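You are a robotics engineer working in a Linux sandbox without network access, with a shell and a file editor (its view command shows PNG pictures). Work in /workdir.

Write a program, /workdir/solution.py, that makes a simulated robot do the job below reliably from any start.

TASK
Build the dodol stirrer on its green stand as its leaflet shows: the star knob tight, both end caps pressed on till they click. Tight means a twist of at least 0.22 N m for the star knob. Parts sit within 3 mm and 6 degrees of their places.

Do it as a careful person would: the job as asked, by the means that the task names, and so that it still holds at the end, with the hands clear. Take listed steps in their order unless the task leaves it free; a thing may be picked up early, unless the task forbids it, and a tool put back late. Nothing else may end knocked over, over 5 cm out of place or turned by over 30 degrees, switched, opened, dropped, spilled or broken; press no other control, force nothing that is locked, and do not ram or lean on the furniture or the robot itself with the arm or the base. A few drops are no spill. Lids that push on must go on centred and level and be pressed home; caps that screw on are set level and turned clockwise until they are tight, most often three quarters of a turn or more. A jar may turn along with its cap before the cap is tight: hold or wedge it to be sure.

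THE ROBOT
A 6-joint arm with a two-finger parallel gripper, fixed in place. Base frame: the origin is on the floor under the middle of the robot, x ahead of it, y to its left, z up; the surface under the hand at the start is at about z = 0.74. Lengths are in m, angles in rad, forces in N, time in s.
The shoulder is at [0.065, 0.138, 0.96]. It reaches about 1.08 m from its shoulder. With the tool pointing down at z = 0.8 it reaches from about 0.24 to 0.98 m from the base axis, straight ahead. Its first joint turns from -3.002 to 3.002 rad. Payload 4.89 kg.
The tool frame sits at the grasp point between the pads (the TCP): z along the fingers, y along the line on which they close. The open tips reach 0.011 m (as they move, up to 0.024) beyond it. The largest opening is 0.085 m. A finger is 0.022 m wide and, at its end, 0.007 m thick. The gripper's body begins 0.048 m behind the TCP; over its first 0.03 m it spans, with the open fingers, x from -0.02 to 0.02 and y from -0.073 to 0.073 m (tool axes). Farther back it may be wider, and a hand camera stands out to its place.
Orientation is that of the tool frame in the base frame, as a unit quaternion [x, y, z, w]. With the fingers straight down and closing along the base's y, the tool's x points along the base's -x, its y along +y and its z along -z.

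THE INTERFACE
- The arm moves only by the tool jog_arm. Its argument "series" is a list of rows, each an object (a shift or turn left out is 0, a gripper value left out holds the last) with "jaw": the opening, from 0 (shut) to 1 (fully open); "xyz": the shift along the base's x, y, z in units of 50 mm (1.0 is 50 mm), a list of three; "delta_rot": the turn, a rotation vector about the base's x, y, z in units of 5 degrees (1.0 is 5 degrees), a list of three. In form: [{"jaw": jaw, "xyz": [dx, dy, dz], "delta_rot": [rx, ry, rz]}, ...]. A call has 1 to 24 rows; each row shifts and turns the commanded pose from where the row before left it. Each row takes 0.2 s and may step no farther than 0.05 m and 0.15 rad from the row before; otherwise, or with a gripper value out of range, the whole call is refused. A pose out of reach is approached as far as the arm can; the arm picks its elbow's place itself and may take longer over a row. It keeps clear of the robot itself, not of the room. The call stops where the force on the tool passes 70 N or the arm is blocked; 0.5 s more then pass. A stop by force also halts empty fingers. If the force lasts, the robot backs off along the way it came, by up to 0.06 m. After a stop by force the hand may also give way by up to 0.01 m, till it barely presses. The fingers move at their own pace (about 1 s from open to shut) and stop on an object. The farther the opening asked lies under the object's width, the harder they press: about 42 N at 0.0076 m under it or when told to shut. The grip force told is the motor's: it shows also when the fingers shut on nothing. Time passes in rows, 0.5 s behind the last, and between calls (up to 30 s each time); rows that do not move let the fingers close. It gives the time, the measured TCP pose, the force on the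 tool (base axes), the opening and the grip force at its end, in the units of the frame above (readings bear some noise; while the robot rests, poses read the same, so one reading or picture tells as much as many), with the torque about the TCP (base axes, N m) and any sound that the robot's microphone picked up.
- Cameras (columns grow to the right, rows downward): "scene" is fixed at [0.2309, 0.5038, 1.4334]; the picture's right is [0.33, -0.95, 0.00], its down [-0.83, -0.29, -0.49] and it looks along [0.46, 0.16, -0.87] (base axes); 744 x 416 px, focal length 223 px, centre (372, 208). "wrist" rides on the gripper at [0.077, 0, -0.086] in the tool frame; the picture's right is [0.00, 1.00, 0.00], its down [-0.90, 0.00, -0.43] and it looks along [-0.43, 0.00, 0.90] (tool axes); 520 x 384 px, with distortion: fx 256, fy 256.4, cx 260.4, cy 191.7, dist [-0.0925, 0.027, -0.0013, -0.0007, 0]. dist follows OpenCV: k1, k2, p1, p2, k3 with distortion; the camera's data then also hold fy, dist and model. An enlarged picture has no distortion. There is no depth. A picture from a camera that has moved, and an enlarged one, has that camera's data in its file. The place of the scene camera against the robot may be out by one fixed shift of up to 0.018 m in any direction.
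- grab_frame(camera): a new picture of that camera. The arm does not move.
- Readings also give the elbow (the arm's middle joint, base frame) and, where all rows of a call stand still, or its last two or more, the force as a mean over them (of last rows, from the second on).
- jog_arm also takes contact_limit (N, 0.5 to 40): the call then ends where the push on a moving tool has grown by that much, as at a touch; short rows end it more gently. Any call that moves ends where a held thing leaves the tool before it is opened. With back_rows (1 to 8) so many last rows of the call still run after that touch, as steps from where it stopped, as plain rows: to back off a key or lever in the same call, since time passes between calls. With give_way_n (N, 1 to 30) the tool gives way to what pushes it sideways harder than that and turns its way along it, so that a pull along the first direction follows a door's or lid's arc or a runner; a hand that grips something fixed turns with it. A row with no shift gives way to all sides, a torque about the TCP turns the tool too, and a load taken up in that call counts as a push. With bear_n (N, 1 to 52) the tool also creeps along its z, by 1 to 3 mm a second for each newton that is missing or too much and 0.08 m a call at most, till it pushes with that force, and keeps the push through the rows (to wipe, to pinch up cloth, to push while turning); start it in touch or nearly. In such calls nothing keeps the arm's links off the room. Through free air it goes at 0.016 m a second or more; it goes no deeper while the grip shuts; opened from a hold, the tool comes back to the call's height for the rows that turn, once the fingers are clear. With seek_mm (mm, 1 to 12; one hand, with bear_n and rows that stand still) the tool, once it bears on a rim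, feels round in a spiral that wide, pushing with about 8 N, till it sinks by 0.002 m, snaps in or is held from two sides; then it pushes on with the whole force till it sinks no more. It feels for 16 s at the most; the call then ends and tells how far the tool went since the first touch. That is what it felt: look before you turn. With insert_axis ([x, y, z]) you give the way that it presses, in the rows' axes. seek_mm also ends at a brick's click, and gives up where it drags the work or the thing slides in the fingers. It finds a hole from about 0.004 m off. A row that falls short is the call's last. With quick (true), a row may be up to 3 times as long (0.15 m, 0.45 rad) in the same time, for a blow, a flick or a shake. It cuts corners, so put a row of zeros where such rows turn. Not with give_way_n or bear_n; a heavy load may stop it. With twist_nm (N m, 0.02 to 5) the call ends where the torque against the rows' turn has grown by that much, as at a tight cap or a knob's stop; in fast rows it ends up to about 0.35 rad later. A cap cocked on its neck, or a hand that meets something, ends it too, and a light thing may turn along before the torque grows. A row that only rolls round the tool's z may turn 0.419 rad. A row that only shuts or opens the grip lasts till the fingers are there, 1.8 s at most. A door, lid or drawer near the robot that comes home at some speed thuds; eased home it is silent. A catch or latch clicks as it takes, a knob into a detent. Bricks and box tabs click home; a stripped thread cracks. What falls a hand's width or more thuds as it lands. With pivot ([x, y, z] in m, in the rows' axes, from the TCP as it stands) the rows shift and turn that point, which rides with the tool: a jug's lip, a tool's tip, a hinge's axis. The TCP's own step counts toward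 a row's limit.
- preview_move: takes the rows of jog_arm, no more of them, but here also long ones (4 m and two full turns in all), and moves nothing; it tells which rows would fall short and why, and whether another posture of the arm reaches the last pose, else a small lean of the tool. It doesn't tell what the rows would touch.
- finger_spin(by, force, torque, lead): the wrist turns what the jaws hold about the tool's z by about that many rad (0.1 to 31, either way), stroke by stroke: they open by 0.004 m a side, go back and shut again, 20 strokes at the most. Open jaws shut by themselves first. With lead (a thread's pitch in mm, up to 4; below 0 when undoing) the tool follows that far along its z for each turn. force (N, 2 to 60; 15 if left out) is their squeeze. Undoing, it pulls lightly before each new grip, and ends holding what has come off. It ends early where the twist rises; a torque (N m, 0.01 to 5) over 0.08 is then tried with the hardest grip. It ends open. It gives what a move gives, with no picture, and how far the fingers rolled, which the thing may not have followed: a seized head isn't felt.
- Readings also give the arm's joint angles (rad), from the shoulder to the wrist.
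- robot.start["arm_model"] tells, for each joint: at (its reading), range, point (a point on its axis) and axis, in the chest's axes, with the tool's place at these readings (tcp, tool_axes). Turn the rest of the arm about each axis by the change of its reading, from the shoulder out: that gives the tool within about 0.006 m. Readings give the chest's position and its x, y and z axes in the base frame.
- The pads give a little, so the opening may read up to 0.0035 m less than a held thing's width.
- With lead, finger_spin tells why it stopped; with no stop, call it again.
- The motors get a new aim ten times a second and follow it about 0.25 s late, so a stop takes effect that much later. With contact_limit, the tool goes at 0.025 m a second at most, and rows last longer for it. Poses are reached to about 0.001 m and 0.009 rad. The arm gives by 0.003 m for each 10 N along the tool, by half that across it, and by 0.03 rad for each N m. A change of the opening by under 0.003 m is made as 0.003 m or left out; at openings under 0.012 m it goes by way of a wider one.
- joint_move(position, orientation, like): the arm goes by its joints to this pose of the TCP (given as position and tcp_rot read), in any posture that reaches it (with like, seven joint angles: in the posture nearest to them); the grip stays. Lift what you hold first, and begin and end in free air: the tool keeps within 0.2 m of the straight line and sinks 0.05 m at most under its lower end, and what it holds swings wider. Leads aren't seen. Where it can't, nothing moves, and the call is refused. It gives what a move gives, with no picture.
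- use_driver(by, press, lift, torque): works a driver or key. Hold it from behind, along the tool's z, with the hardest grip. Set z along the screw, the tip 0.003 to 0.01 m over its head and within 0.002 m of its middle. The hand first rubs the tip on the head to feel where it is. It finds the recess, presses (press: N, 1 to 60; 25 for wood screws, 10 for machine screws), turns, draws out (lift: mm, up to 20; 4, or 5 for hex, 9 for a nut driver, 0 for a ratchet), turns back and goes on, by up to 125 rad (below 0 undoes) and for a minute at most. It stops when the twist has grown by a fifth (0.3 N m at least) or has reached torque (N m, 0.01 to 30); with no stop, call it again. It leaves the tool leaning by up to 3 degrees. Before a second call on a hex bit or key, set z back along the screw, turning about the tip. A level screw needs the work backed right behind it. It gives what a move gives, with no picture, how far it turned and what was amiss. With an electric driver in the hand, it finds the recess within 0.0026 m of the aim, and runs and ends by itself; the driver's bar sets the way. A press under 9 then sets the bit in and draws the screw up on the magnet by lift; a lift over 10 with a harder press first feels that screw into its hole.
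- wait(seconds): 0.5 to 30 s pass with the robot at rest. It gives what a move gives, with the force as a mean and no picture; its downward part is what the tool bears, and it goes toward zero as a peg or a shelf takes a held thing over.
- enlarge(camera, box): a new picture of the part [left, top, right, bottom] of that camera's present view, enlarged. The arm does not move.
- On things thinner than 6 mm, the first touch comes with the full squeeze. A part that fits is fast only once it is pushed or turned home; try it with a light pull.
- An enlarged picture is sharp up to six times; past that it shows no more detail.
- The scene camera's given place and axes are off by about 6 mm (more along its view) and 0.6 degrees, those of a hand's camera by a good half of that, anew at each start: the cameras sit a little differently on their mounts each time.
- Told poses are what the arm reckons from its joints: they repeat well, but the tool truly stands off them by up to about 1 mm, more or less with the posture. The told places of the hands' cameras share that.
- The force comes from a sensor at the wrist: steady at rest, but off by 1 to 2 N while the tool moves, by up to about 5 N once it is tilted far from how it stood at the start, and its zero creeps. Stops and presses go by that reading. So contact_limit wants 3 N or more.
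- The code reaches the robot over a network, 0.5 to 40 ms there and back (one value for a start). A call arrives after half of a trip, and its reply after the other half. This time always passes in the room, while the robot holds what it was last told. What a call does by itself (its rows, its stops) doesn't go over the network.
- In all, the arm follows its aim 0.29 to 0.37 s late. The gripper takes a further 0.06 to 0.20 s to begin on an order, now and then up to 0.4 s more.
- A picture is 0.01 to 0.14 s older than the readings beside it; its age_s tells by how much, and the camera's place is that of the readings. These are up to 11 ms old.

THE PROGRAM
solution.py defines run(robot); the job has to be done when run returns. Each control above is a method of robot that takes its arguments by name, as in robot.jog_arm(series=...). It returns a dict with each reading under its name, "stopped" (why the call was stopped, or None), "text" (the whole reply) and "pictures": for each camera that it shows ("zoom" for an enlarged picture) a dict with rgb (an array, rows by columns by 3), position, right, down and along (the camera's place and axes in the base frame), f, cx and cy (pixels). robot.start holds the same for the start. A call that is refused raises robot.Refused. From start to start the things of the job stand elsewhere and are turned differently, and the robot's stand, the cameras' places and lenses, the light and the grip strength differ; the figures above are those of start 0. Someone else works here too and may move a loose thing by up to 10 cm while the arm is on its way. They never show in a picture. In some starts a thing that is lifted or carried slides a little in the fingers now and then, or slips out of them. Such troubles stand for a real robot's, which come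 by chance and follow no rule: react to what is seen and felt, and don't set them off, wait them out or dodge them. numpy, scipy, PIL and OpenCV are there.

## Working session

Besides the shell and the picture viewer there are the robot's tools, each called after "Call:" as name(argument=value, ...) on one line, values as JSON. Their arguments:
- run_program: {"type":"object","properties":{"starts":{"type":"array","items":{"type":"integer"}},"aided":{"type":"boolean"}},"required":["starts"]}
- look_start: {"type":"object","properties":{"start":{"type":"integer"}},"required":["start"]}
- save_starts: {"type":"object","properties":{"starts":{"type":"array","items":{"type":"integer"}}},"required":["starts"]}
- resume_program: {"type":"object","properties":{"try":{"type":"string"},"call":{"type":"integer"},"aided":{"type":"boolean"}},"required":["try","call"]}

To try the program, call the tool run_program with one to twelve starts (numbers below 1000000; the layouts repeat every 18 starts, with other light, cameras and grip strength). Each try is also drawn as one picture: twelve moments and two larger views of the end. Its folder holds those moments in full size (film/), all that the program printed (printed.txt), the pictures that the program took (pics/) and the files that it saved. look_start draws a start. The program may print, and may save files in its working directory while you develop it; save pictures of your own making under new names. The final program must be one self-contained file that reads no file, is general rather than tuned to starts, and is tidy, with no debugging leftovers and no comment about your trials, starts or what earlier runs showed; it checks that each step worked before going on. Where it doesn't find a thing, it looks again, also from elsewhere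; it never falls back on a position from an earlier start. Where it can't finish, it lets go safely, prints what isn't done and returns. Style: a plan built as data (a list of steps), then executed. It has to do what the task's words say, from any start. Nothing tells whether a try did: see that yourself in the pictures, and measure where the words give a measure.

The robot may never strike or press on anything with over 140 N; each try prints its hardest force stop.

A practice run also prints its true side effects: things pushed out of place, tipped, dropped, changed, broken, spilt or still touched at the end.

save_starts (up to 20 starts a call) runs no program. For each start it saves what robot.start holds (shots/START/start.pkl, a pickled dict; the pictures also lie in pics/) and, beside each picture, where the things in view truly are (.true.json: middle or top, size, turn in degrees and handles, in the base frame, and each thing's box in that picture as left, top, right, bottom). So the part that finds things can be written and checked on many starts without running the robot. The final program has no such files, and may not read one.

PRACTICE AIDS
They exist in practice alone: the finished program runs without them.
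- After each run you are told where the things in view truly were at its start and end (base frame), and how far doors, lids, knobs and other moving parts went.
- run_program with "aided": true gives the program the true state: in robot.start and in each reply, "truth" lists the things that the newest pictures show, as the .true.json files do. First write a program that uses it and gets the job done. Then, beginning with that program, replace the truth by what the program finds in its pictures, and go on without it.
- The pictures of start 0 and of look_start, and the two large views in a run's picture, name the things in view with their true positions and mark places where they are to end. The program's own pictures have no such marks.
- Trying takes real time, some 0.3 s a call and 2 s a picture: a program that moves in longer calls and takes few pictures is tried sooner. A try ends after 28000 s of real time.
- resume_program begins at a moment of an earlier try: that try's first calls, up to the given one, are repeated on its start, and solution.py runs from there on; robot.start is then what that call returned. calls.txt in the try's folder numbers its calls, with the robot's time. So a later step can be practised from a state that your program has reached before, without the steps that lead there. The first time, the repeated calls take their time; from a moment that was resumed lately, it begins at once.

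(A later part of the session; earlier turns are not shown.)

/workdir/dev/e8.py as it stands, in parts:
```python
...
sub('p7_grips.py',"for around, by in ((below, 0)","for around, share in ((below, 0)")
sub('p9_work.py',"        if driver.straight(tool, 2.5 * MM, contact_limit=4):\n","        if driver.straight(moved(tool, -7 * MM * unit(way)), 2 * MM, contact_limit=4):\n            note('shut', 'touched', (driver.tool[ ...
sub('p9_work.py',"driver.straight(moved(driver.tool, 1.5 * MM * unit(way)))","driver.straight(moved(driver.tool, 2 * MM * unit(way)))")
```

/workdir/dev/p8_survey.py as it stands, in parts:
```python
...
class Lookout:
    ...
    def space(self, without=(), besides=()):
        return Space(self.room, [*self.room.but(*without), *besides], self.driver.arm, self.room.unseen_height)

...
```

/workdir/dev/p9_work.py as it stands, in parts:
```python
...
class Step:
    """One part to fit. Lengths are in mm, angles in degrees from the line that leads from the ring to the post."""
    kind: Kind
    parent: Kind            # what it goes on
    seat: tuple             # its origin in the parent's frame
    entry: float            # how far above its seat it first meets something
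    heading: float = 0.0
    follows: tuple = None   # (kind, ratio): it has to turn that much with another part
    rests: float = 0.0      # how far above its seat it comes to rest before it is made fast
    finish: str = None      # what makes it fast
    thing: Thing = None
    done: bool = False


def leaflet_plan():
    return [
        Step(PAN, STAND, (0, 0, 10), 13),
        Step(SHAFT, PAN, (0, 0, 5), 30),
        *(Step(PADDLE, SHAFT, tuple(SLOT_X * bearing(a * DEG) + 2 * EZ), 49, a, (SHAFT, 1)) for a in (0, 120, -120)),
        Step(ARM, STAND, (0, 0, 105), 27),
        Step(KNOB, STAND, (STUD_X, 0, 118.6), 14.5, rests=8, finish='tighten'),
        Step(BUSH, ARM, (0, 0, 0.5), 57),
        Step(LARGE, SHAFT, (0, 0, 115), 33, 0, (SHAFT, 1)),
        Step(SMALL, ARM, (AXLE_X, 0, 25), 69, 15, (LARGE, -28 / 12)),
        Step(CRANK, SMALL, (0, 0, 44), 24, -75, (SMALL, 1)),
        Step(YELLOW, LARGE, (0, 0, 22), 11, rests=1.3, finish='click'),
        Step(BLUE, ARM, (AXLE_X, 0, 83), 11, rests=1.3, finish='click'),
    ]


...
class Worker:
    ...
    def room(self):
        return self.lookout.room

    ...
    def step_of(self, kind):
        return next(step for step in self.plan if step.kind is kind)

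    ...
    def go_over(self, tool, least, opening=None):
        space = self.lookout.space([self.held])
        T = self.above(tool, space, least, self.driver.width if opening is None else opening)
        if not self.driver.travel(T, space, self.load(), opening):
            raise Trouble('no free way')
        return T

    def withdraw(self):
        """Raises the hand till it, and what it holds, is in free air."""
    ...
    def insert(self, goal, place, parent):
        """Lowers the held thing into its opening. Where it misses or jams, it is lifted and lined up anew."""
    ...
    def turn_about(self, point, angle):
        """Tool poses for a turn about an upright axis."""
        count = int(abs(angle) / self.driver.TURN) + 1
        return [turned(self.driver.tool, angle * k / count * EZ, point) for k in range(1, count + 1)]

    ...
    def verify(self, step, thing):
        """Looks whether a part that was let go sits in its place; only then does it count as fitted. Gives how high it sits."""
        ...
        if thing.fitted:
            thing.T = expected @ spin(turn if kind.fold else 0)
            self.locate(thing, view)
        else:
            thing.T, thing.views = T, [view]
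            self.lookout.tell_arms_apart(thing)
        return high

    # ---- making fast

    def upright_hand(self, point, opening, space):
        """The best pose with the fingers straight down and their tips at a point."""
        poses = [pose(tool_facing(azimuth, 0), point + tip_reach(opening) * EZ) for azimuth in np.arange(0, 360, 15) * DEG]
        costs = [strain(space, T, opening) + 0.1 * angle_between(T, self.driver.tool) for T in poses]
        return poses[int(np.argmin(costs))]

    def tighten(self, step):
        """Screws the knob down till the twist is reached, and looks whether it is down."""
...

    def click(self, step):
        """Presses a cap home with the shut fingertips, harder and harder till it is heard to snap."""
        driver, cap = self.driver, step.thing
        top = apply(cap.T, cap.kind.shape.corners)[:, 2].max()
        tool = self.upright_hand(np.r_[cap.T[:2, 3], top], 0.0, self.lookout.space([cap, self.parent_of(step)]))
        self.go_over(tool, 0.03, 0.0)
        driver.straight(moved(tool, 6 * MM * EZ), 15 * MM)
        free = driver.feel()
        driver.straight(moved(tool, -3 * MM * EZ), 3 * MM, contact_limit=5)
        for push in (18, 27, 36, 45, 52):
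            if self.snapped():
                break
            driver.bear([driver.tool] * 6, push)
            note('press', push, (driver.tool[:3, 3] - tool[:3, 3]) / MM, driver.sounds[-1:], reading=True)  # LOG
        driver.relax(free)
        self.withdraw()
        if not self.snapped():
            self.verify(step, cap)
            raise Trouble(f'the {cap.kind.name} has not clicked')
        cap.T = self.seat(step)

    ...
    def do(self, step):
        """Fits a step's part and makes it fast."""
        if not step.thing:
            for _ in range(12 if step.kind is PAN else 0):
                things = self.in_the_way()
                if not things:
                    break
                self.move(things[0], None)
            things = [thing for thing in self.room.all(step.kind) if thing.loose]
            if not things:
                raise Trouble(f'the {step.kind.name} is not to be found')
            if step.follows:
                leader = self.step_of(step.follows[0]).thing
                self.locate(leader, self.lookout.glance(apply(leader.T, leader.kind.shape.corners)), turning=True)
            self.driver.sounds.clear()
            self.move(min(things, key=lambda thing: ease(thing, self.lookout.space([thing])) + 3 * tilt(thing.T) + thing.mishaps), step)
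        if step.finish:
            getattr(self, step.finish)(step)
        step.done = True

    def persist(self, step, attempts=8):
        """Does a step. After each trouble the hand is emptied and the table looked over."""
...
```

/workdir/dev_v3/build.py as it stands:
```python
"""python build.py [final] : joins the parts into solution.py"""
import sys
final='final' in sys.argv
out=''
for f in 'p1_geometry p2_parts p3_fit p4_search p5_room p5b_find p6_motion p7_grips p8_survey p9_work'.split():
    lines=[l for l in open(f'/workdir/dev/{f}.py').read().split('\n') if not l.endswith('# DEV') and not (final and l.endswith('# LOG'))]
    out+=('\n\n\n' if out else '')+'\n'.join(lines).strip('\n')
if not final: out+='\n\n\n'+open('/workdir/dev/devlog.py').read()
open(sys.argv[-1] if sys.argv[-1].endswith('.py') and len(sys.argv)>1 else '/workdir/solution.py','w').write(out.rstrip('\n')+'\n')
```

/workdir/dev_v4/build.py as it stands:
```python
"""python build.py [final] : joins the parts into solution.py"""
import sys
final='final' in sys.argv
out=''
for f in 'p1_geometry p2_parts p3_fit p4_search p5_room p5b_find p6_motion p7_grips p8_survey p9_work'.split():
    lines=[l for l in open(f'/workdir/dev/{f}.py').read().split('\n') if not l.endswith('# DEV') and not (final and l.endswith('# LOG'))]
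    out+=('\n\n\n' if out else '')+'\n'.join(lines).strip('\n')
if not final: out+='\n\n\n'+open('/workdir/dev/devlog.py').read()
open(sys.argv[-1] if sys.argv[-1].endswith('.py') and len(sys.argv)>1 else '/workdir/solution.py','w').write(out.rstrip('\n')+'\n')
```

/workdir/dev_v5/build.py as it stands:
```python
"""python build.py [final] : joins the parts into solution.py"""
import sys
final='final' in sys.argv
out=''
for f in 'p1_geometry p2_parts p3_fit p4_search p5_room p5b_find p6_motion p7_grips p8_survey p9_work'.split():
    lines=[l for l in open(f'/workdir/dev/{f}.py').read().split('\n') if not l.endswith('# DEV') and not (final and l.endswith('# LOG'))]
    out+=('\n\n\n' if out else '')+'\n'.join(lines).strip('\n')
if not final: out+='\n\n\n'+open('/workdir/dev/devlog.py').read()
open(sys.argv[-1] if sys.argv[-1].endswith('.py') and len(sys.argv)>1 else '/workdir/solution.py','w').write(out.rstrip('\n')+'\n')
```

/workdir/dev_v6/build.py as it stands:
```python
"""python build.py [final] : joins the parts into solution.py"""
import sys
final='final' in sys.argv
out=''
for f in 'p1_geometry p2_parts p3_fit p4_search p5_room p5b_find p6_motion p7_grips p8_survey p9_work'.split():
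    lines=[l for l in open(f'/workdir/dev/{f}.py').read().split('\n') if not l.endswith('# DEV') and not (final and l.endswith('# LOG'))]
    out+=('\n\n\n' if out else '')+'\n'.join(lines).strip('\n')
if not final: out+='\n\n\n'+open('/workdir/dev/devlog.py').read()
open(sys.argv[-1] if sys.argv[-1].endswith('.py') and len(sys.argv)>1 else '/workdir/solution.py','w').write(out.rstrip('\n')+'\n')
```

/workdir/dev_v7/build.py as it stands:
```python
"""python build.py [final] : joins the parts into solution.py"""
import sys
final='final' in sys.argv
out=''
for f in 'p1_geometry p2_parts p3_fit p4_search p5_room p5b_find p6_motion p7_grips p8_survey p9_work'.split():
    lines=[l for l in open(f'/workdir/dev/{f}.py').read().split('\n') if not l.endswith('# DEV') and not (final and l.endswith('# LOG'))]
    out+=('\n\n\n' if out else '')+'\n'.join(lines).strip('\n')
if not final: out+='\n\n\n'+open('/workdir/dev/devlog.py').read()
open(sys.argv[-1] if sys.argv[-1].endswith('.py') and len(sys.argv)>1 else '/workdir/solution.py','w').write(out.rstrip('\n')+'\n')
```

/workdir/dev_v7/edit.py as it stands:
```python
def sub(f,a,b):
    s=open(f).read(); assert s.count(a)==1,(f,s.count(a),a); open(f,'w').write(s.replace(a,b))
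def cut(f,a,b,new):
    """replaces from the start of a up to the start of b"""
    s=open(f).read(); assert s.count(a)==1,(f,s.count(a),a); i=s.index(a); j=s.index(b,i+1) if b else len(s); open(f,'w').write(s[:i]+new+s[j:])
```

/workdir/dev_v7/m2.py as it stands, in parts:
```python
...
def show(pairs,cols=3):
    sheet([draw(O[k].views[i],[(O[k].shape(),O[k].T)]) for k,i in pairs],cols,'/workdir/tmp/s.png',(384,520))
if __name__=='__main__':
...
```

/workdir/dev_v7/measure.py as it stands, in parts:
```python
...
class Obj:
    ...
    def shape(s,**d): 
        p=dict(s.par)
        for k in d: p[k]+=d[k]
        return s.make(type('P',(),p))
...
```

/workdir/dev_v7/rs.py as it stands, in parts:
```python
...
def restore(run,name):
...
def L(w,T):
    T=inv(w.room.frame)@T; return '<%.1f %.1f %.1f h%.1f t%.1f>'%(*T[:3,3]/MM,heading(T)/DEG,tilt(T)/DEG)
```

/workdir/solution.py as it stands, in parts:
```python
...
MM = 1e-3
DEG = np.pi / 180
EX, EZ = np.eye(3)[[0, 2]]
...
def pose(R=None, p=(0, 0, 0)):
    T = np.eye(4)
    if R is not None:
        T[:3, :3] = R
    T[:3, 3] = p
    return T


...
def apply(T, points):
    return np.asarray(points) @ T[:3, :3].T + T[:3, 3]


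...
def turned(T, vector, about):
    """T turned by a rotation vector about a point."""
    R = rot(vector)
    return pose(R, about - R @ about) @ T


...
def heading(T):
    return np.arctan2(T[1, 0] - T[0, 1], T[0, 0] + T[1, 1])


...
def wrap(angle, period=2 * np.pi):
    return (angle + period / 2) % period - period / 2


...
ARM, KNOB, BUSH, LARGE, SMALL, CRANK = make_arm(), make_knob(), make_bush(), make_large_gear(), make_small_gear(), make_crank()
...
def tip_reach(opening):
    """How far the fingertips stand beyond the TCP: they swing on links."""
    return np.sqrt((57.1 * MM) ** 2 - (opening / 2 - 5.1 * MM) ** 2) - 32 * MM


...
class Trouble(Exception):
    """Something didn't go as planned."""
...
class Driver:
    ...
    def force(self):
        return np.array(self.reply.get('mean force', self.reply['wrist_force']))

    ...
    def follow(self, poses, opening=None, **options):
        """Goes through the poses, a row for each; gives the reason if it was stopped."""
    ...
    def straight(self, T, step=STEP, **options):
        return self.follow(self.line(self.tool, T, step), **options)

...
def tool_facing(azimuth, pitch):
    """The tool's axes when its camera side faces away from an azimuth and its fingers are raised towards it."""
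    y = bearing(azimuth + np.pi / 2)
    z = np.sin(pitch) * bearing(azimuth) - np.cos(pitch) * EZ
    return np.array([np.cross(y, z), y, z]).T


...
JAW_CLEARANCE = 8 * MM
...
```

```bash
cd /workdir; cp -r dev dev_v8; cp solution.py dev_v8/solution_final_026.py; cd dev; python - <<'E'
from edit import *
f='p9_work.py'
sub(f,"Step(CRANK, SMALL, (0, 0, 44), 24, -75, (SMALL, 1)),","Step(CRANK, SMALL, (0, 0, 44), 24, -75, (SMALL, 1), finish='aim'),")
sub(f,"    finish: str = None      # what makes it fast","    finish: str = None      # what is done with it once it is on")
sub(f,'''    def upright_hand(self, point, opening, space):
        """The best pose with the fingers straight down and their tips at a point."""
        poses = [pose(tool_facing(azimuth, 0), point + tip_reach(opening) * EZ) for azimuth in np.arange(0, 360, 15) * DEG]
''','''    def upright_hand(self, point, opening, space, azimuths=np.arange(0, 360, 15) * DEG):
        """The best pose with the fingers straight down and their tips at a point."""
        poses = [pose(tool_facing(azimuth, 0), point + tip_reach(opening) * EZ) for azimuth in azimuths]
''')
sub(f,'''    def click(self, step):
''','''    def aim(self, step):
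        """Sets the open fingers round the crank's handle and turns the drive with it till it stands as in the leaflet."""
        driver, crank, handle, width = self.driver, step.thing, np.array([54.2, 0, 28]) * MM, 20.6 * MM
        for _ in range(3):
            axle, error = crank.T[:3, 3], wrap(heading(crank.T) - heading(self.room.frame) - step.heading * DEG)
            note('aim', error / DEG)  # LOG
            if abs(error) < 3 * DEG:
                break
            tool = self.upright_hand(apply(crank.T, handle), width, self.lookout.space([crank]), heading(crank.T) + np.r_[0, np.pi])
            self.go_over(tool, 0.04, width + JAW_CLEARANCE)
            if not driver.straight(tool, 5 * MM, contact_limit=8):
                slack = np.sign(error) * JAW_CLEARANCE / 2 / handle[0]
                driver.follow(self.turn_about(axle, -error - slack), contact_limit=10)
                driver.follow(self.turn_about(axle, slack))
                crank.T = turned(crank.T, -error * EZ, axle)
            self.withdraw()
            self.verify(step, crank)
            if not step.thing:
                raise Trouble('the crank has left its seat')

    def click(self, step):
''')
sub(f,"    # ---- making fast\n","    # ---- finishing\n")
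sub(f,'''"""Fits a step's part and makes it fast."""''','''"""Fits a step's part and finishes it."""''')
E
cat > res3.py <<'E'
import sys
sys.path.insert(0, '/workdir/dev')
from rs import *
import p8_survey, p9_work


def run(robot):
    w = restore('019_start185', 161)
    d = w.driver
    d.robot, d.reply, w.lookout.ready = robot, robot.start, True
    def note(*a, **k):
        if a[0] in ('aim', 'TROUBLE', 'verify'):
            print(round(d.reply['time_s']), *[L(w, x.T) if isinstance(x, Thing) else L(w, x) if getattr(x, 'shape', 0) == (4, 4) else np.round(x, 1) if isinstance(x, (float, np.ndarray)) else x for x in a], d.force.round(0) if k.get('reading') else '')
    p8_survey.note = p9_work.note = note
    step = w.step_of(CRANK)
    w.verify(step, step.thing)
    w.persist(step, 1)
    step.heading = -60
    w.persist(step, 1)
    step.heading = -75
    w.persist(step, 1)
    print('done')
E
cp res3.py ../solution.py
```

```text
(no output)
```

Call:
resume_program(try="019_start185", call=488)

```text
start 185: the program ran to its end; ended at 841 s after 25 calls; force stops 0; side effects: none; picture: runs/027_start185/film.png
truly, at the start (base frame, m): stirrer pan middle [0.537, 0.392, 0.776], turned 9.0 degrees; paddle shaft middle [0.748, -0.36, 0.821], turned 98.0 degrees; stirrer paddle middle [0.727, -0.13, 0.771], turned 0.0 degrees; stirrer paddle middle [0.472, -0.038, 0.746], turned -88.0 degrees; stirrer paddle middle [0.765, -0.033, 0.756], turned 156.0 degrees; gear arm middle [0.416, 0.064, 0.786], turned -93.0 degrees; brass bush middle [0.421, -0.132, 0.751], turned 148.0 degrees; large gear middle [0.476, -0.345, 0.758], turned -98.0 degrees; small gear middle [0.87, -0.18, 0.769], turned 134.0 degrees; crank middle [0.554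, -0.202, 0.772], turned 135.0 degrees; star knob middle [0.657, 0.032, 0.763], turned 10.0 degrees; yellow end cap middle [0.454, -0.23, 0.748], turned -133.0 degrees; blue end cap middle [0.436, -0.436, 0.748], turned 10.0 degrees; stirrer parts board middle [0.66, -0.26, 0.769], turned -90.0 degrees
truly, at the end (base frame, m): stirrer pan middle [0.68, 0.086, 0.786], turned -89.0 degrees; paddle shaft middle [0.681, 0.071, 0.828], turned -89.0 degrees; stirrer paddle middle [0.721, 0.11, 0.789], turned -149.0 degrees; stirrer paddle middle [0.638, 0.11, 0.789], turned 150.0 degrees; stirrer paddle middle [0.681, 0.038, 0.789], turned 90.0 degrees; gear arm middle [0.681, 0.007, 0.891], turned -90.0 degrees; large gear middle [0.68, 0.086, 0.881], turned -92.0 degrees; small gear middle [0.681, 0.025, 0.899], turned 106.0 degrees; crank middle [0.655, 0.018, 0.937], turned -164.0 degrees; star knob middle [0.68, -0.057, 0.872], turned -3.0 degrees; yellow end cap middle [0.454, -0.23, 0.748], turned -133.0 degrees; blue end cap middle [0.436, -0.436, 0.748], turned 10.0 degrees; stirrer leaflet middle [0.914, 0.1, 0.873], turned -90.0 degrees; stirrer parts board middle [0.66, -0.26, 0.769], turned -90.0 degrees
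810 verify crank 0.7 0 
810 aim -6.9 
818 verify crank 0.6 0 
818 aim -1.7 
818 aim -16.7 
826 verify crank 0.6 0 
826 aim -3.3 
833 verify crank 0.6 0 
833 aim -2.4 
833 aim 12.6 
841 verify crank 0.7 0 
841 aim 0.5 
done
```

```bash
cd /workdir/dev && python build.py final && cd .. && python dev/lint.py solution.py && python -c "import ast;ast.parse(open('solution.py').read())" && grep -nE "note\(|# LOG|# DEV|open\(|pickle|sys\.path|truth" solution.py; grep -n "def aim" -A22 solution.py; tail -14 solution.py; cp solution.py dev_v8/solution_final_028.py
```

```text
2725 lines
2551:    def aim(self, step):
2552-        """Sets the open fingers round the crank's handle and turns the drive with it till it stands as in the leaflet."""
2553-        driver, crank, handle, width = self.driver, step.thing, np.array([54.2, 0, 28]) * MM, 20.6 * MM
2554-        for _ in range(3):
2555-            axle, error = crank.T[:3, 3], wrap(heading(crank.T) - heading(self.room.frame) - step.heading * DEG)
2556-            if abs(error) < 3 * DEG:
2557-                break
2558-            tool = self.upright_hand(apply(crank.T, handle), width, self.lookout.space([crank]), heading(crank.T) + np.r_[0, np.pi])
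2559-            self.go_over(tool, 0.04, width + JAW_CLEARANCE)
2560-            if not driver.straight(tool, 5 * MM, contact_limit=8):
2561-                slack = np.sign(error) * JAW_CLEARANCE / 2 / handle[0]
2562-                driver.follow(self.turn_about(axle, -error - slack), contact_limit=10)
2563-                driver.follow(self.turn_about(axle, slack))
2564-                crank.T = turned(crank.T, -error * EZ, axle)
2565-            self.withdraw()
2566-            self.verify(step, crank)
2567-            if not step.thing:
2568-                raise Trouble('the crank has left its seat')
2569-
2570-    def click(self, step):
2571-        """Presses a cap home with the shut fingertips, harder and harder till it is heard to snap."""
2572-        driver, cap = self.driver, step.thing
2573-        top = apply(cap.T, cap.kind.shape.corners)[:, 2].max()
    """There is no room for the hand at a thing."""


def run(robot):
    plan = leaflet_plan()
    worker = Worker(robot, plan)
    try:
        for step in plan:
            worker.persist(step)
        worker.inspect()
    except TROUBLES as trouble:
        print(f'Stopped: {trouble}.')
    left = [step.kind.name for step in plan if not step.done]
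    print('Not done: ' + ', '.join(left) if left else 'The stirrer is built.')
```

Call:
run_program(starts=[249,244,238,246,243,248])

```text
start 249: the program ran to its end; ended at 1169 s after 755 calls; force stops 0; side effects: none; picture: runs/028_start249/film.png
truly, at the start (base frame, m): stirrer pan middle [0.18, 0.755, 0.776], turned -93.0 degrees; paddle shaft middle [0.91, 0.441, 0.821], turned -106.0 degrees; stirrer paddle middle [0.505, 0.304, 0.746], turned 164.0 degrees; stirrer paddle middle [0.533, 0.631, 0.756], turned -147.0 degrees; stirrer paddle middle [0.922, 0.595, 0.754], turned -14.0 degrees; gear arm middle [0.3, 0.467, 0.786], turned 110.0 degrees; brass bush middle [0.713, 0.268, 0.751], turned -130.0 degrees; large gear middle [0.647, 0.187, 0.751], turned -164.0 degrees; small gear middle [0.501, 0.424, 0.769], turned -99.0 degrees; crank middle [0.703, 0.416, 0.772], turned -66.0 degrees; star knob middle [0.584, 0.395, 0.753], turned 101.0 degrees; blue end cap middle [0.448, 0.53, 0.748], turned -84.0 degrees
truly, at the end (base frame, m): stirrer pan middle [0.527, 0.648, 0.786], turned -44.0 degrees; paddle shaft middle [0.538, 0.637, 0.828], turned -44.0 degrees; stirrer paddle middle [0.561, 0.615, 0.789], turned 136.0 degrees; stirrer paddle middle [0.539, 0.694, 0.789], turned -105.0 degrees; stirrer paddle middle [0.481, 0.635, 0.789], turned -164.0 degrees; gear arm middle [0.582, 0.591, 0.891], turned -45.0 degrees; large gear middle [0.527, 0.648, 0.881], turned 136.0 degrees; small gear middle [0.57, 0.604, 0.899], turned -120.0 degrees; crank middle [0.556, 0.581, 0.938], turned -120.0 degrees; star knob middle [0.627, 0.547, 0.872], turned 93.0 degrees; yellow end cap middle [0.527, 0.648, 0.9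], turned 122.0 degrees; blue end cap middle [0.569, 0.604, 0.936], turned -118.0 degrees; stirrer leaflet middle [0.681, 0.823, 0.873], turned -45.0 degrees
The stirrer is built.

start 244: the program ran to its end; ended at 1069 s after 703 calls; force stops 0; side effects: none; picture: runs/028_start244/film.png
truly, at the start (base frame, m): stirrer pan middle [0.171, 0.768, 0.776], turned -122.0 degrees; paddle shaft middle [0.79, 0.162, 0.814], turned 138.0 degrees; stirrer paddle middle [0.647, 0.209, 0.754], turned 86.0 degrees; stirrer paddle middle [0.575, 0.589, 0.756], turned 27.0 degrees; stirrer paddle middle [0.516, 0.434, 0.758], turned 145.0 degrees; gear arm middle [0.308, 0.36, 0.786], turned 26.0 degrees; brass bush middle [0.443, 0.354, 0.751], turned -148.0 degrees; large gear middle [0.54, 0.286, 0.759], turned 44.0 degrees; small gear middle [0.391, 0.283, 0.769], turned -178.0 degrees; crank middle [0.417, 0.174, 0.764], turned 50.0 degrees; star knob middle [0.563, 0.395, 0.753], turned -74.0 degrees; yellow end cap middle [0.438, 0.6, 0.758], turned -119.0 degrees; blue end cap middle [0.689, 0.277, 0.756], turned 88.0 degrees; stirrer parts board middle [0.708, 0.315, 0.769], turned -39.0 degrees
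truly, at the end (base frame, m): stirrer pan middle [0.456, 0.576, 0.786], turned -45.0 degrees; paddle shaft middle [0.466, 0.565, 0.828], turned -45.0 degrees; stirrer paddle middle [0.468, 0.622, 0.789], turned -105.0 degrees; stirrer paddle middle [0.409, 0.563, 0.789], turned -165.0 degrees; gear arm middle [0.512, 0.52, 0.891], turned -45.0 degrees; large gear middle [0.455, 0.576, 0.881], turned -45.0 degrees; small gear middle [0.499, 0.533, 0.899], turned -119.0 degrees; crank middle [0.485, 0.51, 0.938], turned -120.0 degrees; star knob middle [0.556, 0.476, 0.872], turned 92.0 degrees; yellow end cap middle [0.455, 0.576, 0.901], turned -93.0 degrees; blue end cap middle [0.499, 0.533, 0.936], turned 124.0 degrees; stirrer leaflet middle [0.611, 0.752, 0.873], turned -45.0 degrees
The stirrer is built.

start 238: the program ran to its end; ended at 781 s after 445 calls; force stops 0; side effects: none; picture: runs/028_start238/film.png
truly, at the start (base frame, m): stirrer pan middle [0.24, 0.769, 0.776], turned -147.0 degrees; paddle shaft middle [0.859, 0.433, 0.821], turned 65.0 degrees; stirrer paddle middle [0.589, 0.637, 0.756], turned 53.0 degrees; stirrer paddle middle [0.462, 0.567, 0.765], turned -165.0 degrees; stirrer paddle middle [0.725, 0.548, 0.782], turned -45.0 degrees; gear arm middle [0.306, 0.439, 0.786], turned 143.0 degrees; brass bush middle [0.449, 0.417, 0.751], turned 163.0 degrees; large gear middle [0.41, 0.23, 0.751], turned -117.0 degrees; small gear middle [0.678, 0.308, 0.777], turned -2.0 degrees; crank middle [0.71, 0.189, 0.768], turned -78.0 degrees; star knob middle [0.615, 0.519, 0.753], turned -139.0 degrees; yellow end cap middle [0.811, 0.27, 0.748], turned -59.0 degrees; blue end cap middle [0.552, 0.359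, 0.756], turned 80.0 degrees
truly, at the end (base frame, m): stirrer pan middle [0.457, 0.647, 0.786], turned 136.0 degrees; paddle shaft middle [0.468, 0.637, 0.828], turned -45.0 degrees; stirrer paddle middle [0.469, 0.693, 0.789], turned -104.0 degrees; stirrer paddle middle [0.411, 0.635, 0.789], turned 15.0 degrees; gear arm middle [0.512, 0.592, 0.891], turned -45.0 degrees; large gear middle [0.457, 0.647, 0.881], turned 45.0 degrees; small gear middle [0.499, 0.605, 0.899], turned 60.0 degrees; crank middle [0.486, 0.581, 0.938], turned -120.0 degrees; star knob middle [0.556, 0.547, 0.872], turned -145.0 degrees; yellow end cap middle [0.457, 0.647, 0.9], turned 26.0 degrees; blue end cap middle [0.499, 0.605, 0.936], turned 108.0 degrees; stirrer leaflet middle [0.611, 0.823, 0.873], turned -45.0 degrees
The stirrer is built.

start 246: the program ran to its end; ended at 1048 s after 691 calls; force stops 0; side effects: none; picture: runs/028_start246/film.png
truly, at the start (base frame, m): stirrer pan middle [0.195, 0.808, 0.776], turned 140.0 degrees; paddle shaft middle [0.821, 0.406, 0.821], turned 128.0 degrees; stirrer paddle middle [0.795, 0.505, 0.746], turned -134.0 degrees; stirrer paddle middle [0.438, 0.537, 0.756], turned 96.0 degrees; stirrer paddle middle [0.497, 0.583, 0.756], turned 107.0 degrees; gear arm middle [0.323, 0.43, 0.786], turned 131.0 degrees; brass bush middle [0.766, 0.137, 0.751], turned 139.0 degrees; large gear middle [0.531, 0.186, 0.756], turned 18.0 degrees; small gear middle [0.494, 0.043, 0.769], turned -160.0 degrees; crank middle [0.75, 0.256, 0.772], turned -165.0 degrees; star knob middle [0.425, 0.316, 0.753], turned -151.0 degrees; yellow end cap middle [0.659, 0.497, 0.749], turned 46.0 degrees; blue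 end cap middle [0.52, 0.48, 0.758], turned 3.0 degrees; stirrer parts board middle [0.686, 0.318, 0.769], turned -45.0 degrees
truly, at the end (base frame, m): stirrer pan middle [0.457, 0.576, 0.786], turned 134.0 degrees; paddle shaft middle [0.467, 0.566, 0.828], turned -45.0 degrees; stirrer paddle middle [0.41, 0.564, 0.789], turned -165.0 degrees; stirrer paddle middle [0.47, 0.622, 0.789], turned -105.0 degrees; gear arm middle [0.511, 0.521, 0.891], turned -45.0 degrees; large gear middle [0.457, 0.576, 0.881], turned -45.0 degrees; small gear middle [0.499, 0.533, 0.899], turned -31.0 degrees; crank middle [0.485, 0.511, 0.938], turned -121.0 degrees; star knob middle [0.556, 0.476, 0.872], turned -151.0 degrees; yellow end cap middle [0.457, 0.576, 0.901], turned 116.0 degrees; blue end cap middle [0.499, 0.534, 0.936], turned 89.0 degrees; stirrer leaflet middle [0.611, 0.752, 0.873], turned -45.0 degrees
The stirrer is built.

start 243: the program ran to its end; ended at 927 s after 538 calls; force stops 0; side effects: none; picture: runs/028_start243/film.png
truly, at the start (base frame, m): stirrer pan middle [0.171, 0.796, 0.776], turned -94.0 degrees; paddle shaft middle [0.864, 0.301, 0.786], turned -159.0 degrees; stirrer paddle middle [0.457, 0.615, 0.756], turned -43.0 degrees; stirrer paddle middle [0.477, 0.391, 0.75], turned 25.0 degrees; stirrer paddle middle [0.688, 0.298, 0.754], turned 114.0 degrees; gear arm middle [0.348, 0.527, 0.786], turned -49.0 degrees; brass bush middle [0.796, 0.245, 0.751], turned -47.0 degrees; large gear middle [0.573, 0.359, 0.759], turned -47.0 degrees; small gear middle [0.42, 0.327, 0.769], turned 120.0 degrees; crank middle [0.639, 0.467, 0.772], turned -4.0 degrees; star knob middle [0.319, 0.463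, 0.753], turned -49.0 degrees; yellow end cap middle [0.507, 0.171, 0.748], turned 88.0 degrees; blue end cap middle [0.792, 0.559, 0.756], turned 24.0 degrees; stirrer parts board middle [0.705, 0.393, 0.769], turned -47.0 degrees
truly, at the end (base frame, m): stirrer pan middle [0.455, 0.647, 0.786], turned -45.0 degrees; paddle shaft middle [0.466, 0.637, 0.828], turned -45.0 degrees; stirrer paddle middle [0.408, 0.634, 0.789], turned -165.0 degrees; stirrer paddle middle [0.468, 0.693, 0.789], turned -105.0 degrees; gear arm middle [0.511, 0.591, 0.891], turned -45.0 degrees; large gear middle [0.455, 0.647, 0.881], turned 46.0 degrees; small gear middle [0.498, 0.604, 0.899], turned 149.0 degrees; crank middle [0.484, 0.582, 0.938], turned -121.0 degrees; star knob middle [0.556, 0.547, 0.872], turned -86.0 degrees; yellow end cap middle [0.455, 0.647, 0.9], turned 123.0 degrees; blue end cap middle [0.499, 0.604, 0.936], turned 52.0 degrees; stirrer leaflet middle [0.532, 0.877, 0.873], turned -40.0 degrees
The stirrer is built.

start 248: the program ran to its end; ended at 950 s after 580 calls; force stops 0; side effects: none; picture: runs/028_start248/film.png
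truly, at the start (base frame, m): stirrer pan middle [0.182, 0.707, 0.776], turned -36.0 degrees; paddle shaft middle [0.856, 0.448, 0.821], turned -139.0 degrees; stirrer paddle middle [0.595, 0.631, 0.756], turned -58.0 degrees; stirrer paddle middle [0.658, 0.288, 0.754], turned -15.0 degrees; stirrer paddle middle [0.449, 0.597, 0.756], turned 90.0 degrees; gear arm middle [0.367, 0.417, 0.786], turned -57.0 degrees; brass bush middle [0.513, 0.157, 0.751], turned 160.0 degrees; large gear middle [0.601, 0.37, 0.759], turned -47.0 degrees; small gear middle [0.534, 0.071, 0.769], turned 7.0 degrees; crank middle [0.467, 0.241, 0.764], turned 121.0 degrees; star knob middle [0.507, 0.659, 0.763], turned -107.0 degrees; yellow end cap middle [0.516, 0.433, 0.748], turned -165.0 degrees; blue end cap middle [0.524, 0.532, 0.758], turned -76.0 degrees
truly, at the end (base frame, m): stirrer pan middle [0.456, 0.647, 0.786], turned -45.0 degrees; paddle shaft middle [0.466, 0.637, 0.828], turned -44.0 degrees; stirrer paddle middle [0.467, 0.694, 0.789], turned -106.0 degrees; stirrer paddle middle [0.41, 0.634, 0.789], turned -165.0 degrees; stirrer paddle middle [0.49, 0.614, 0.789], turned -44.0 degrees; gear arm middle [0.513, 0.591, 0.891], turned -45.0 degrees; large gear middle [0.456, 0.648, 0.881], turned -44.0 degrees; small gear middle [0.5, 0.604, 0.899], turned -31.0 degrees; crank middle [0.486, 0.581, 0.938], turned -121.0 degrees; star knob middle [0.556, 0.547, 0.872], turned -139.0 degrees; yellow end cap middle [0.456, 0.647, 0.9], turned 163.0 degrees; blue end cap middle [0.5, 0.604, 0.936], turned -58.0 degrees; stirrer leaflet middle [0.611, 0.823, 0.873], turned -45.0 degrees
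The stirrer is built.
```

```bash
cd /workdir; cmp solution.py dev_v8/solution_final_028.py && echo same
```

```text
same
```

Call:
run_program(starts=[252,253,254,257,263,265])

```text
start 252: the program ran to its end; ended at 871 s after 544 calls; force stops 0; side effects: none; picture: runs/029_start252/film.png
truly, at the start (base frame, m): stirrer pan middle [0.135, 0.727, 0.776], turned 58.0 degrees; paddle shaft middle [0.76, 0.54, 0.813], turned -129.0 degrees; stirrer paddle middle [0.446, 0.652, 0.756], turned 52.0 degrees; stirrer paddle middle [0.391, 0.59, 0.756], turned 56.0 degrees; stirrer paddle middle [0.667, 0.166, 0.751], turned -84.0 degrees; gear arm middle [0.269, 0.336, 0.786], turned -128.0 degrees; brass bush middle [0.539, 0.434, 0.753], turned -137.0 degrees; large gear middle [0.434, 0.274, 0.756], turned 146.0 degrees; small gear middle [0.566, 0.56, 0.779], turned 169.0 degrees; crank middle [0.64, 0.358, 0.772], turned -110.0 degrees; star knob middle [0.471, 0.515, 0.763], turned -138.0 degrees; yellow end cap middle [0.817, 0.269, 0.748], turned 113.0 degrees; blue end cap middle [0.498, 0.395, 0.748], turned 77.0 degrees; stirrer parts board middle [0.651, 0.354, 0.769], turned -45.0 degrees
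truly, at the end (base frame, m): stirrer pan middle [0.42, 0.611, 0.786], turned -43.0 degrees; paddle shaft middle [0.431, 0.601, 0.828], turned -45.0 degrees; stirrer paddle middle [0.433, 0.657, 0.789], turned -105.0 degrees; stirrer paddle middle [0.374, 0.599, 0.789], turned -165.0 degrees; gear arm middle [0.476, 0.556, 0.891], turned -45.0 degrees; large gear middle [0.42, 0.611, 0.881], turned -45.0 degrees; small gear middle [0.463, 0.569, 0.899], turned 151.0 degrees; crank middle [0.45, 0.546, 0.938], turned -119.0 degrees; star knob middle [0.521, 0.511, 0.872], turned -151.0 degrees; yellow end cap middle [0.42, 0.611, 0.9], turned -146.0 degrees; blue end cap middle [0.463, 0.569, 0.936], turned 166.0 degrees; stirrer leaflet middle [0.554, 0.788, 0.873], turned -46.0 degrees
The stirrer is built.

start 253: the program ran to its end; ended at 900 s after 591 calls; force stops 0; side effects: none; picture: runs/029_start253/film.png
truly, at the start (base frame, m): stirrer pan middle [0.01, 0.856, 0.776], turned -121.0 degrees; paddle shaft middle [0.711, 0.447, 0.821], turned -137.0 degrees; stirrer paddle middle [0.573, 0.459, 0.754], turned 36.0 degrees; stirrer paddle middle [0.326, 0.538, 0.753], turned 78.0 degrees; stirrer paddle middle [0.668, 0.605, 0.752], turned 41.0 degrees; gear arm middle [0.165, 0.489, 0.786], turned 139.0 degrees; brass bush middle [0.535, 0.398, 0.759], turned 80.0 degrees; large gear middle [0.315, 0.327, 0.751], turned 64.0 degrees; small gear middle [0.456, 0.319, 0.777], turned -28.0 degrees; crank middle [0.475, 0.519, 0.764], turned -138.0 degrees; star knob middle [0.444, 0.198, 0.753], turned -8.0 degrees; yellow end cap middle [0.567, 0.188, 0.748], turned -145.0 degrees; blue end cap middle [0.673, 0.279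, 0.748], turned -9.0 degrees; stirrer parts board middle [0.58, 0.424, 0.769], turned -45.0 degrees
truly, at the end (base frame, m): stirrer pan middle [0.35, 0.682, 0.786], turned 137.0 degrees; paddle shaft middle [0.36, 0.671, 0.828], turned -46.0 degrees; stirrer paddle middle [0.384, 0.647, 0.789], turned -46.0 degrees; stirrer paddle middle [0.363, 0.728, 0.789], turned -105.0 degrees; stirrer paddle middle [0.303, 0.67, 0.789], turned -166.0 degrees; gear arm middle [0.406, 0.627, 0.891], turned -45.0 degrees; large gear middle [0.35, 0.682, 0.881], turned 134.0 degrees; small gear middle [0.392, 0.64, 0.899], turned -29.0 degrees; crank middle [0.379, 0.617, 0.938], turned -119.0 degrees; star knob middle [0.45, 0.582, 0.872], turned 33.0 degrees; yellow end cap middle [0.35, 0.682, 0.9], turned -47.0 degrees; blue end cap middle [0.393, 0.64, 0.936], turned 86.0 degrees; stirrer leaflet middle [0.436, 0.928, 0.873], turned -46.0 degrees
The stirrer is built.

start 254: the program ran to its end; ended at 984 s after 568 calls; force stops 0; side effects: none; picture: runs/029_start254/film.png
truly, at the start (base frame, m): stirrer pan middle [0.074, 0.783, 0.776], turned -173.0 degrees; paddle shaft middle [0.692, 0.309, 0.821], turned 136.0 degrees; stirrer paddle middle [0.456, 0.511, 0.756], turned -131.0 degrees; stirrer paddle middle [0.429, 0.744, 0.761], turned 177.0 degrees; stirrer paddle middle [0.349, 0.628, 0.756], turned -60.0 degrees; gear arm middle [0.222, 0.499, 0.786], turned -1.0 degrees; brass bush middle [0.371, 0.397, 0.751], turned 15.0 degrees; large gear middle [0.371, 0.117, 0.751], turned -77.0 degrees; small gear middle [0.589, 0.429, 0.777], turned -45.0 degrees; crank middle [0.537, 0.585, 0.774], turned -82.0 degrees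; star knob middle [0.487, 0.655, 0.763], turned -67.0 degrees; yellow end cap middle [0.346, 0.272, 0.748], turned 123.0 degrees; blue end cap middle [0.42, 0.646, 0.758], turned -38.0 degrees
truly, at the end (base frame, m): stirrer pan middle [0.386, 0.646, 0.786], turned -45.0 degrees; paddle shaft middle [0.396, 0.636, 0.828], turned -46.0 degrees; stirrer paddle middle [0.34, 0.634, 0.789], turned -165.0 degrees; stirrer paddle middle [0.399, 0.692, 0.789], turned -106.0 degrees; gear arm middle [0.441, 0.59, 0.891], turned -45.0 degrees; large gear middle [0.386, 0.647, 0.881], turned 45.0 degrees; small gear middle [0.428, 0.603, 0.899], turned -30.0 degrees; crank middle [0.415, 0.58, 0.938], turned -120.0 degrees; star knob middle [0.486, 0.547, 0.872], turned -85.0 degrees; yellow end cap middle [0.386, 0.646, 0.9], turned 160.0 degrees; blue end cap middle [0.428, 0.603, 0.936], turned -30.0 degrees; stirrer leaflet middle [0.54, 0.823, 0.873], turned -45.0 degrees
The stirrer is built.

start 257: the program ran to its end; ended at 988 s after 685 calls; force stops 0; side effects: none; picture: runs/029_start257/film.png
truly, at the start (base frame, m): stirrer pan middle [0.537, 0.392, 0.776], turned 9.0 degrees; paddle shaft middle [0.748, -0.36, 0.821], turned 98.0 degrees; stirrer paddle middle [0.727, -0.13, 0.771], turned 0.0 degrees; stirrer paddle middle [0.472, -0.038, 0.746], turned -88.0 degrees; stirrer paddle middle [0.765, -0.033, 0.756], turned 156.0 degrees; gear arm middle [0.416, 0.064, 0.786], turned -93.0 degrees; brass bush middle [0.421, -0.132, 0.751], turned 148.0 degrees; large gear middle [0.476, -0.345, 0.758], turned -98.0 degrees; small gear middle [0.87, -0.18, 0.769], turned 134.0 degrees; crank middle [0.554, -0.202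, 0.772], turned 135.0 degrees; star knob middle [0.657, 0.032, 0.763], turned 10.0 degrees; yellow end cap middle [0.454, -0.23, 0.748], turned -133.0 degrees; blue end cap middle [0.436, -0.436, 0.748], turned 10.0 degrees; stirrer parts board middle [0.66, -0.26, 0.769], turned -90.0 degrees
truly, at the end (base frame, m): stirrer pan middle [0.679, 0.085, 0.786], turned 90.0 degrees; paddle shaft middle [0.679, 0.07, 0.828], turned -90.0 degrees; stirrer paddle middle [0.722, 0.109, 0.789], turned -151.0 degrees; stirrer paddle middle [0.638, 0.109, 0.789], turned 150.0 degrees; stirrer paddle middle [0.679, 0.037, 0.789], turned 90.0 degrees; gear arm middle [0.68, 0.006, 0.891], turned -90.0 degrees; large gear middle [0.679, 0.085, 0.881], turned 180.0 degrees; small gear middle [0.679, 0.024, 0.899], turned -164.0 degrees; crank middle [0.654, 0.017, 0.938], turned -164.0 degrees; star knob middle [0.68, -0.057, 0.872], turned 120.0 degrees; yellow end cap middle [0.68, 0.085, 0.9], turned -124.0 degrees; blue end cap middle [0.679, 0.024, 0.936], turned -65.0 degrees; stirrer leaflet middle [0.914, 0.1, 0.873], turned -90.0 degrees
The stirrer is built.

start 263: the program ran to its end; ended at 1084 s after 672 calls; force stops 0; side effects: none; picture: runs/029_start263/film.png
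truly, at the start (base frame, m): stirrer pan middle [0.2, 0.89, 0.776], turned 128.0 degrees; paddle shaft middle [0.854, 0.466, 0.821], turned 47.0 degrees; stirrer paddle middle [0.483, 0.696, 0.756], turned 78.0 degrees; stirrer paddle middle [0.719, 0.301, 0.752], turned 109.0 degrees; stirrer paddle middle [0.829, 0.626, 0.746], turned 80.0 degrees; gear arm middle [0.334, 0.467, 0.786], turned 125.0 degrees; brass bush middle [0.675, 0.39, 0.759], turned 99.0 degrees; large gear middle [0.588, 0.5, 0.759], turned 43.0 degrees; small gear middle [0.81, 0.346, 0.769], turned -108.0 degrees; crank middle [0.689, 0.224, 0.764], turned 137.0 degrees; star knob middle [0.479, 0.316, 0.753], turned 50.0 degrees; yellow end cap middle [0.419, 0.516, 0.748], turned 122.0 degrees; blue end cap middle [0.494, 0.581, 0.758], turned 109.0 degrees; stirrer parts board middle [0.686, 0.46, 0.769], turned -45.0 degrees
truly, at the end (base frame, m): stirrer pan middle [0.457, 0.718, 0.786], turned 134.0 degrees; paddle shaft middle [0.467, 0.708, 0.828], turned -46.0 degrees; stirrer paddle middle [0.469, 0.764, 0.789], turned -106.0 degrees; stirrer paddle middle [0.41, 0.707, 0.789], turned 14.0 degrees; gear arm middle [0.512, 0.663, 0.891], turned -45.0 degrees; large gear middle [0.457, 0.719, 0.881], turned 134.0 degrees; small gear middle [0.499, 0.676, 0.899], turned -29.0 degrees; crank middle [0.486, 0.653, 0.938], turned -119.0 degrees; star knob middle [0.556, 0.617, 0.872], turned 41.0 degrees; yellow end cap middle [0.457, 0.719, 0.9], turned 125.0 degrees; blue end cap middle [0.499, 0.676, 0.936], turned 77.0 degrees; stirrer leaflet middle [0.598, 0.899, 0.873], turned -45.0 degrees
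The stirrer is built.

start 265: the program ran to its end; ended at 905 s after 513 calls; force stops 0; side effects: none; picture: runs/029_start265/film.png
truly, at the start (base frame, m): stirrer pan middle [0.146, 0.802, 0.776], turned -59.0 degrees; paddle shaft middle [0.825, 0.442, 0.821], turned -125.0 degrees; stirrer paddle middle [0.407, 0.511, 0.746], turned -144.0 degrees; stirrer paddle middle [0.459, 0.557, 0.756], turned -33.0 degrees; stirrer paddle middle [0.444, 0.731, 0.762], turned 33.0 degrees; gear arm middle [0.323, 0.454, 0.786], turned -45.0 degrees; brass bush middle [0.712, 0.238, 0.751], turned -107.0 degrees; large gear middle [0.532, 0.422, 0.759], turned 102.0 degrees; small gear middle [0.552, 0.281, 0.777], turned -94.0 degrees; crank middle [0.688, 0.317, 0.772], turned 73.0 degrees; star knob middle [0.53, 0.643, 0.763], turned 30.0 degrees; yellow end cap middle [0.485, 0.67, 0.758], turned 109.0 degrees; blue end cap middle [0.442, 0.245, 0.748], turned 75.0 degrees
truly, at the end (base frame, m): stirrer pan middle [0.421, 0.683, 0.786], turned -45.0 degrees; paddle shaft middle [0.432, 0.673, 0.828], turned -44.0 degrees; stirrer paddle middle [0.375, 0.67, 0.789], turned -164.0 degrees; stirrer paddle middle [0.433, 0.73, 0.789], turned -104.0 degrees; gear arm middle [0.476, 0.627, 0.891], turned -45.0 degrees; large gear middle [0.421, 0.683, 0.881], turned -134.0 degrees; small gear middle [0.463, 0.64, 0.899], turned -30.0 degrees; crank middle [0.45, 0.617, 0.938], turned -120.0 degrees; star knob middle [0.521, 0.582, 0.872], turned -19.0 degrees; yellow end cap middle [0.421, 0.683, 0.9], turned -179.0 degrees; blue end cap middle [0.464, 0.64, 0.936], turned 104.0 degrees; stirrer leaflet middle [0.532, 0.873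, 0.873], turned -45.0 degrees
The stirrer is built.
```

```bash
cd /workdir; sed -n '/def first_look/,/def confirm/p' dev/p8_survey.py | head -90; f=$(ls runs/029_start252/pics/*.json | sed -n 40p); echo $f; cat $f | head -c 600; echo; grep -h "spin" runs/021_start2*/log.txt | cut -c1-230 | head -8; grep -h -o "finger_spin.*" -A1 runs/021_start228/replies.txt | head -3;  grep -A1 "^finger_spin" runs/021_start228/replies.txt | tail -1 | cut -c1-900
```

```text
    def first_look(self):
        """Finds the stand, the walls and all the parts, and learns how the cameras sit."""
        driver, cameras = self.driver, self.driver.cameras
        for camera in cameras.values():
            camera.mount = np.eye(4)
        rough, first_view = self.find_stand()
        stand = Thing(STAND, rough)
        room = self.room = Room(stand, [stand])
        views = self.sweep_table(SURVEY[0])
        for camera in cameras.values():
            camera.table = table_tone([view for view in views if view.source is camera], room.frame)
        room.things.append(Thing(LEAFLET, find_leaflet(views, room.frame)))
        for azimuth in (180, 90, 0, -50):
            if self.view_from(apply(room.frame, 0.05 * EX), 0.38, azimuth):
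                views.append(driver.close_up('wrist', apply(rough, STAND.shape.corners)))
        near = [view for view in views if view.source is cameras['wrist']]
        room.things = [stand]
        _, T = sighting(STAND, stand.middle, near, Room(None, []), 'upright', 0.04)
        stand.T = spin(heading(T), (*T[:2, 3], TABLE_Z))
        calibrate([stand], near, [cameras['wrist']], [6, 4, 3, 2, 1.5, 1, 0.7], room)
        cameras['scene'].mount = inv(first_view.told) @ stand.T @ inv(rough) @ first_view.told
        calibrate([stand], views, list(cameras.values()), [4, 3, 2, 1], room)
        room.things.append(Thing(LEAFLET, find_leaflet(views, room.frame)))
        room.side = table_edge(views, room.frame, (0.42, 0.75), (-0.42, 0.3))
        room.back = table_edge(views, room.frame @ spin(np.pi / 2), (0.22, 0.5), (-0.5, -0.28))
        self.search(views, INVENTORY[:3], [])
        marks = [thing for thing in room.things if thing.kind is STAND or thing.level]
        calibrate(marks, views, list(cameras.values()), [3, 2, 1.5, 1, 0.7, 0.5], room)
        stand.views, self.ready = near, True
        self.take_stock(views)

    def missing(self):
        return [(kind, count - len(self.room.all(kind))) for kind, count in INVENTORY if len(self.room.all(kind)) < count]

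    def search(self, views, wanted, refuted):
        room = self.room
        region = table_grid(room.frame, (-0.6, room.side + 0.02), (-0.47, room.back))
        region[..., 2] = Space(room, [thing for thing in room.things if thing.fitted]).ground(region)
        for kind, count in wanted:
            for _, T in find(kind, views, room, region, count, [thing.T for thing in refuted if thing.kind is kind]):
                thing = Thing(kind, T, views)
                room.things.append(thing)
                self.settle(thing)
                note('found', kind.name, _, thing)  # LOG

    def doubtful(self):
        return [thing for thing in self.room.things if thing.loose and not thing.sure]

    def take_stock(self, views=()):
        """Makes sure of the loose things and finds the missing ones, from further viewpoints if need be."""
        room, known, refuted = self.room, list(self.room.things), []
        room.unseen_height = UNSEEN_HEIGHT
        views = list(views) or self.sweep_table(SURVEY[0])
        for thing in room.things:
            thing.sure = thing.sure and thing.loose and self.still_there(thing, views)
        for stops in [[], [], *SURVEY[1:], [], []]:
            if self.missing() and stops:
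                views += self.sweep_table(stops)
            self.search(views, self.missing(), [thing for thing in refuted if thing not in known])
            while self.doubtful():
                thing = min(self.doubtful(), key=lambda thing: np.linalg.norm(thing.middle - self.driver.tool[:3, 3]))
                if not self.confirm(thing, views):
                    room.things.remove(thing)
                    refuted.append(thing)
        for thing in sorted(refuted, key=lambda thing: -thing.score):
            alone = all(np.linalg.norm(other.middle - thing.middle) > 8 * MM for other in room.all(thing.kind))
            if thing.score > 0.42 and alone and thing.kind in dict(self.missing()):
                room.things.append(thing)
        room.unseen_height = 0.0
        snapshot(self, views)  # LOG

    def still_there(self, thing, views):
        T, support = refine(thing.kind, thing.T, views, [2, 1, 0.8], NEARBY, self.room.faces_round(thing))
        return support > 0.45 and apart(thing.kind, T, thing.T) < 3 * MM

    def confirm(self, thing, views):
runs/029_start252/pics/056_zoom.json
{"position": [0.7643, 0.4074, 1.1439], "right": [-0.9994, 0.0362, -0.0042], "down": [0.0262, 0.7936, 0.6079], "along": [0.0254, 0.6074, -0.794], "f": 861.5, "cx": 282.0, "cy": 437.7, "age_s": 0.025}
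 543 spin -0.75 None F [0.6 0.6 0.2] M [-0.09 0.12 -0.01] w 55.9
 611 spin -3.2 None F [0.2 0.5 0.6] M [-0.08 0.07 -0.01] w 57.1
 639 spin -2.8 the twist at the wrist rose to the torque asked for F [0.4 0.2 0.7] M [-0.03 0.1 0.01] w 56.4
 634 spin -2.0 None F [1.0 0.1 -0.6] M [-0.02 0.15 -0.02] w 57.7
 702 spin -4.9 None F [0.8 -0.5 -0.2] M [0.06 0.12 -0.01] w 57.7
 740 spin -5.2 the twist at the wrist rose to the torque asked for F [0.1 0.4 -1.1] M [-0.06 0.02 -0.02] w 57.7
 514 spin -2.4 None F [0.3 -0.9 0.5] M [0.09 0.04 0.03] w 49.2
 583 spin -5.0 None F [0.2 -0.5 0.2] M [0.04 0.02 -0.01] w 50.4
finger_spin {'by': 25, 'force': 25, 'torque': 0.32, 'lead': 1.25}
finger_spin {'by': 25, 'force': 25, 'torque': 0.32, 'lead': 1.25}
finger_spin {'by': 25, 'force': 25, 'torque': 0.32, 'lead': 1.25}
   time_s: 673.9 | position: [0.556, 0.4764, 0.8933] | tcp_rot: [0.563, 0.826, 0.003, -0.005] | wrist_force: [0.1, -0.4, 0.0] | mean force: [0.13, -0.38, -0.03] | torque: [0.08, 0.03, 0.01] | grip_width: 0.0562 | grip_force: 0.0 | joint angles: [0.565, 0.565, 0.0, 1.496, 2.061, 1.559, 1.761] | elbow: [0.2481, 0.128, 1.3191] | chest position: [0.0, -0.0, 0.96] | chest axes: [[1.0, 0.0, 0.0], [0.0, 1.0, 0.0], [0.0, 0.0, 1.0]] | fingers rolled: 2.409 | strokes: 3 | stopped: the twist at the wrist rose to the torque asked for
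```

```bash
cd /workdir; python - <<'E'
import glob,cv2,numpy as np
ims=[]
for d in sorted(glob.glob('runs/02[89]_*')):
    f=sorted(glob.glob(d+'/pics/*.png'),key=lambda f:int(f.split('/')[-1].split('_')[0]))[-1]
    im=cv2.imread(f); s=min(400/im.shape[1],300/im.shape[0]); im=cv2.resize(im,None,fx=s,fy=s,interpolation=cv2.INTER_AREA)
    c=np.zeros((300,400,3),np.uint8); c[:im.shape[0],:im.shape[1]]=im
    cv2.putText(c,d[-3:],(4,20),0,0.7,(0,255,255),2); ims.append(c)
cv2.imwrite('tmp/s.png',np.vstack([np.hstack(ims[i:i+4]) for i in range(0,12,4)]))
E
```

```text
(no output)
```

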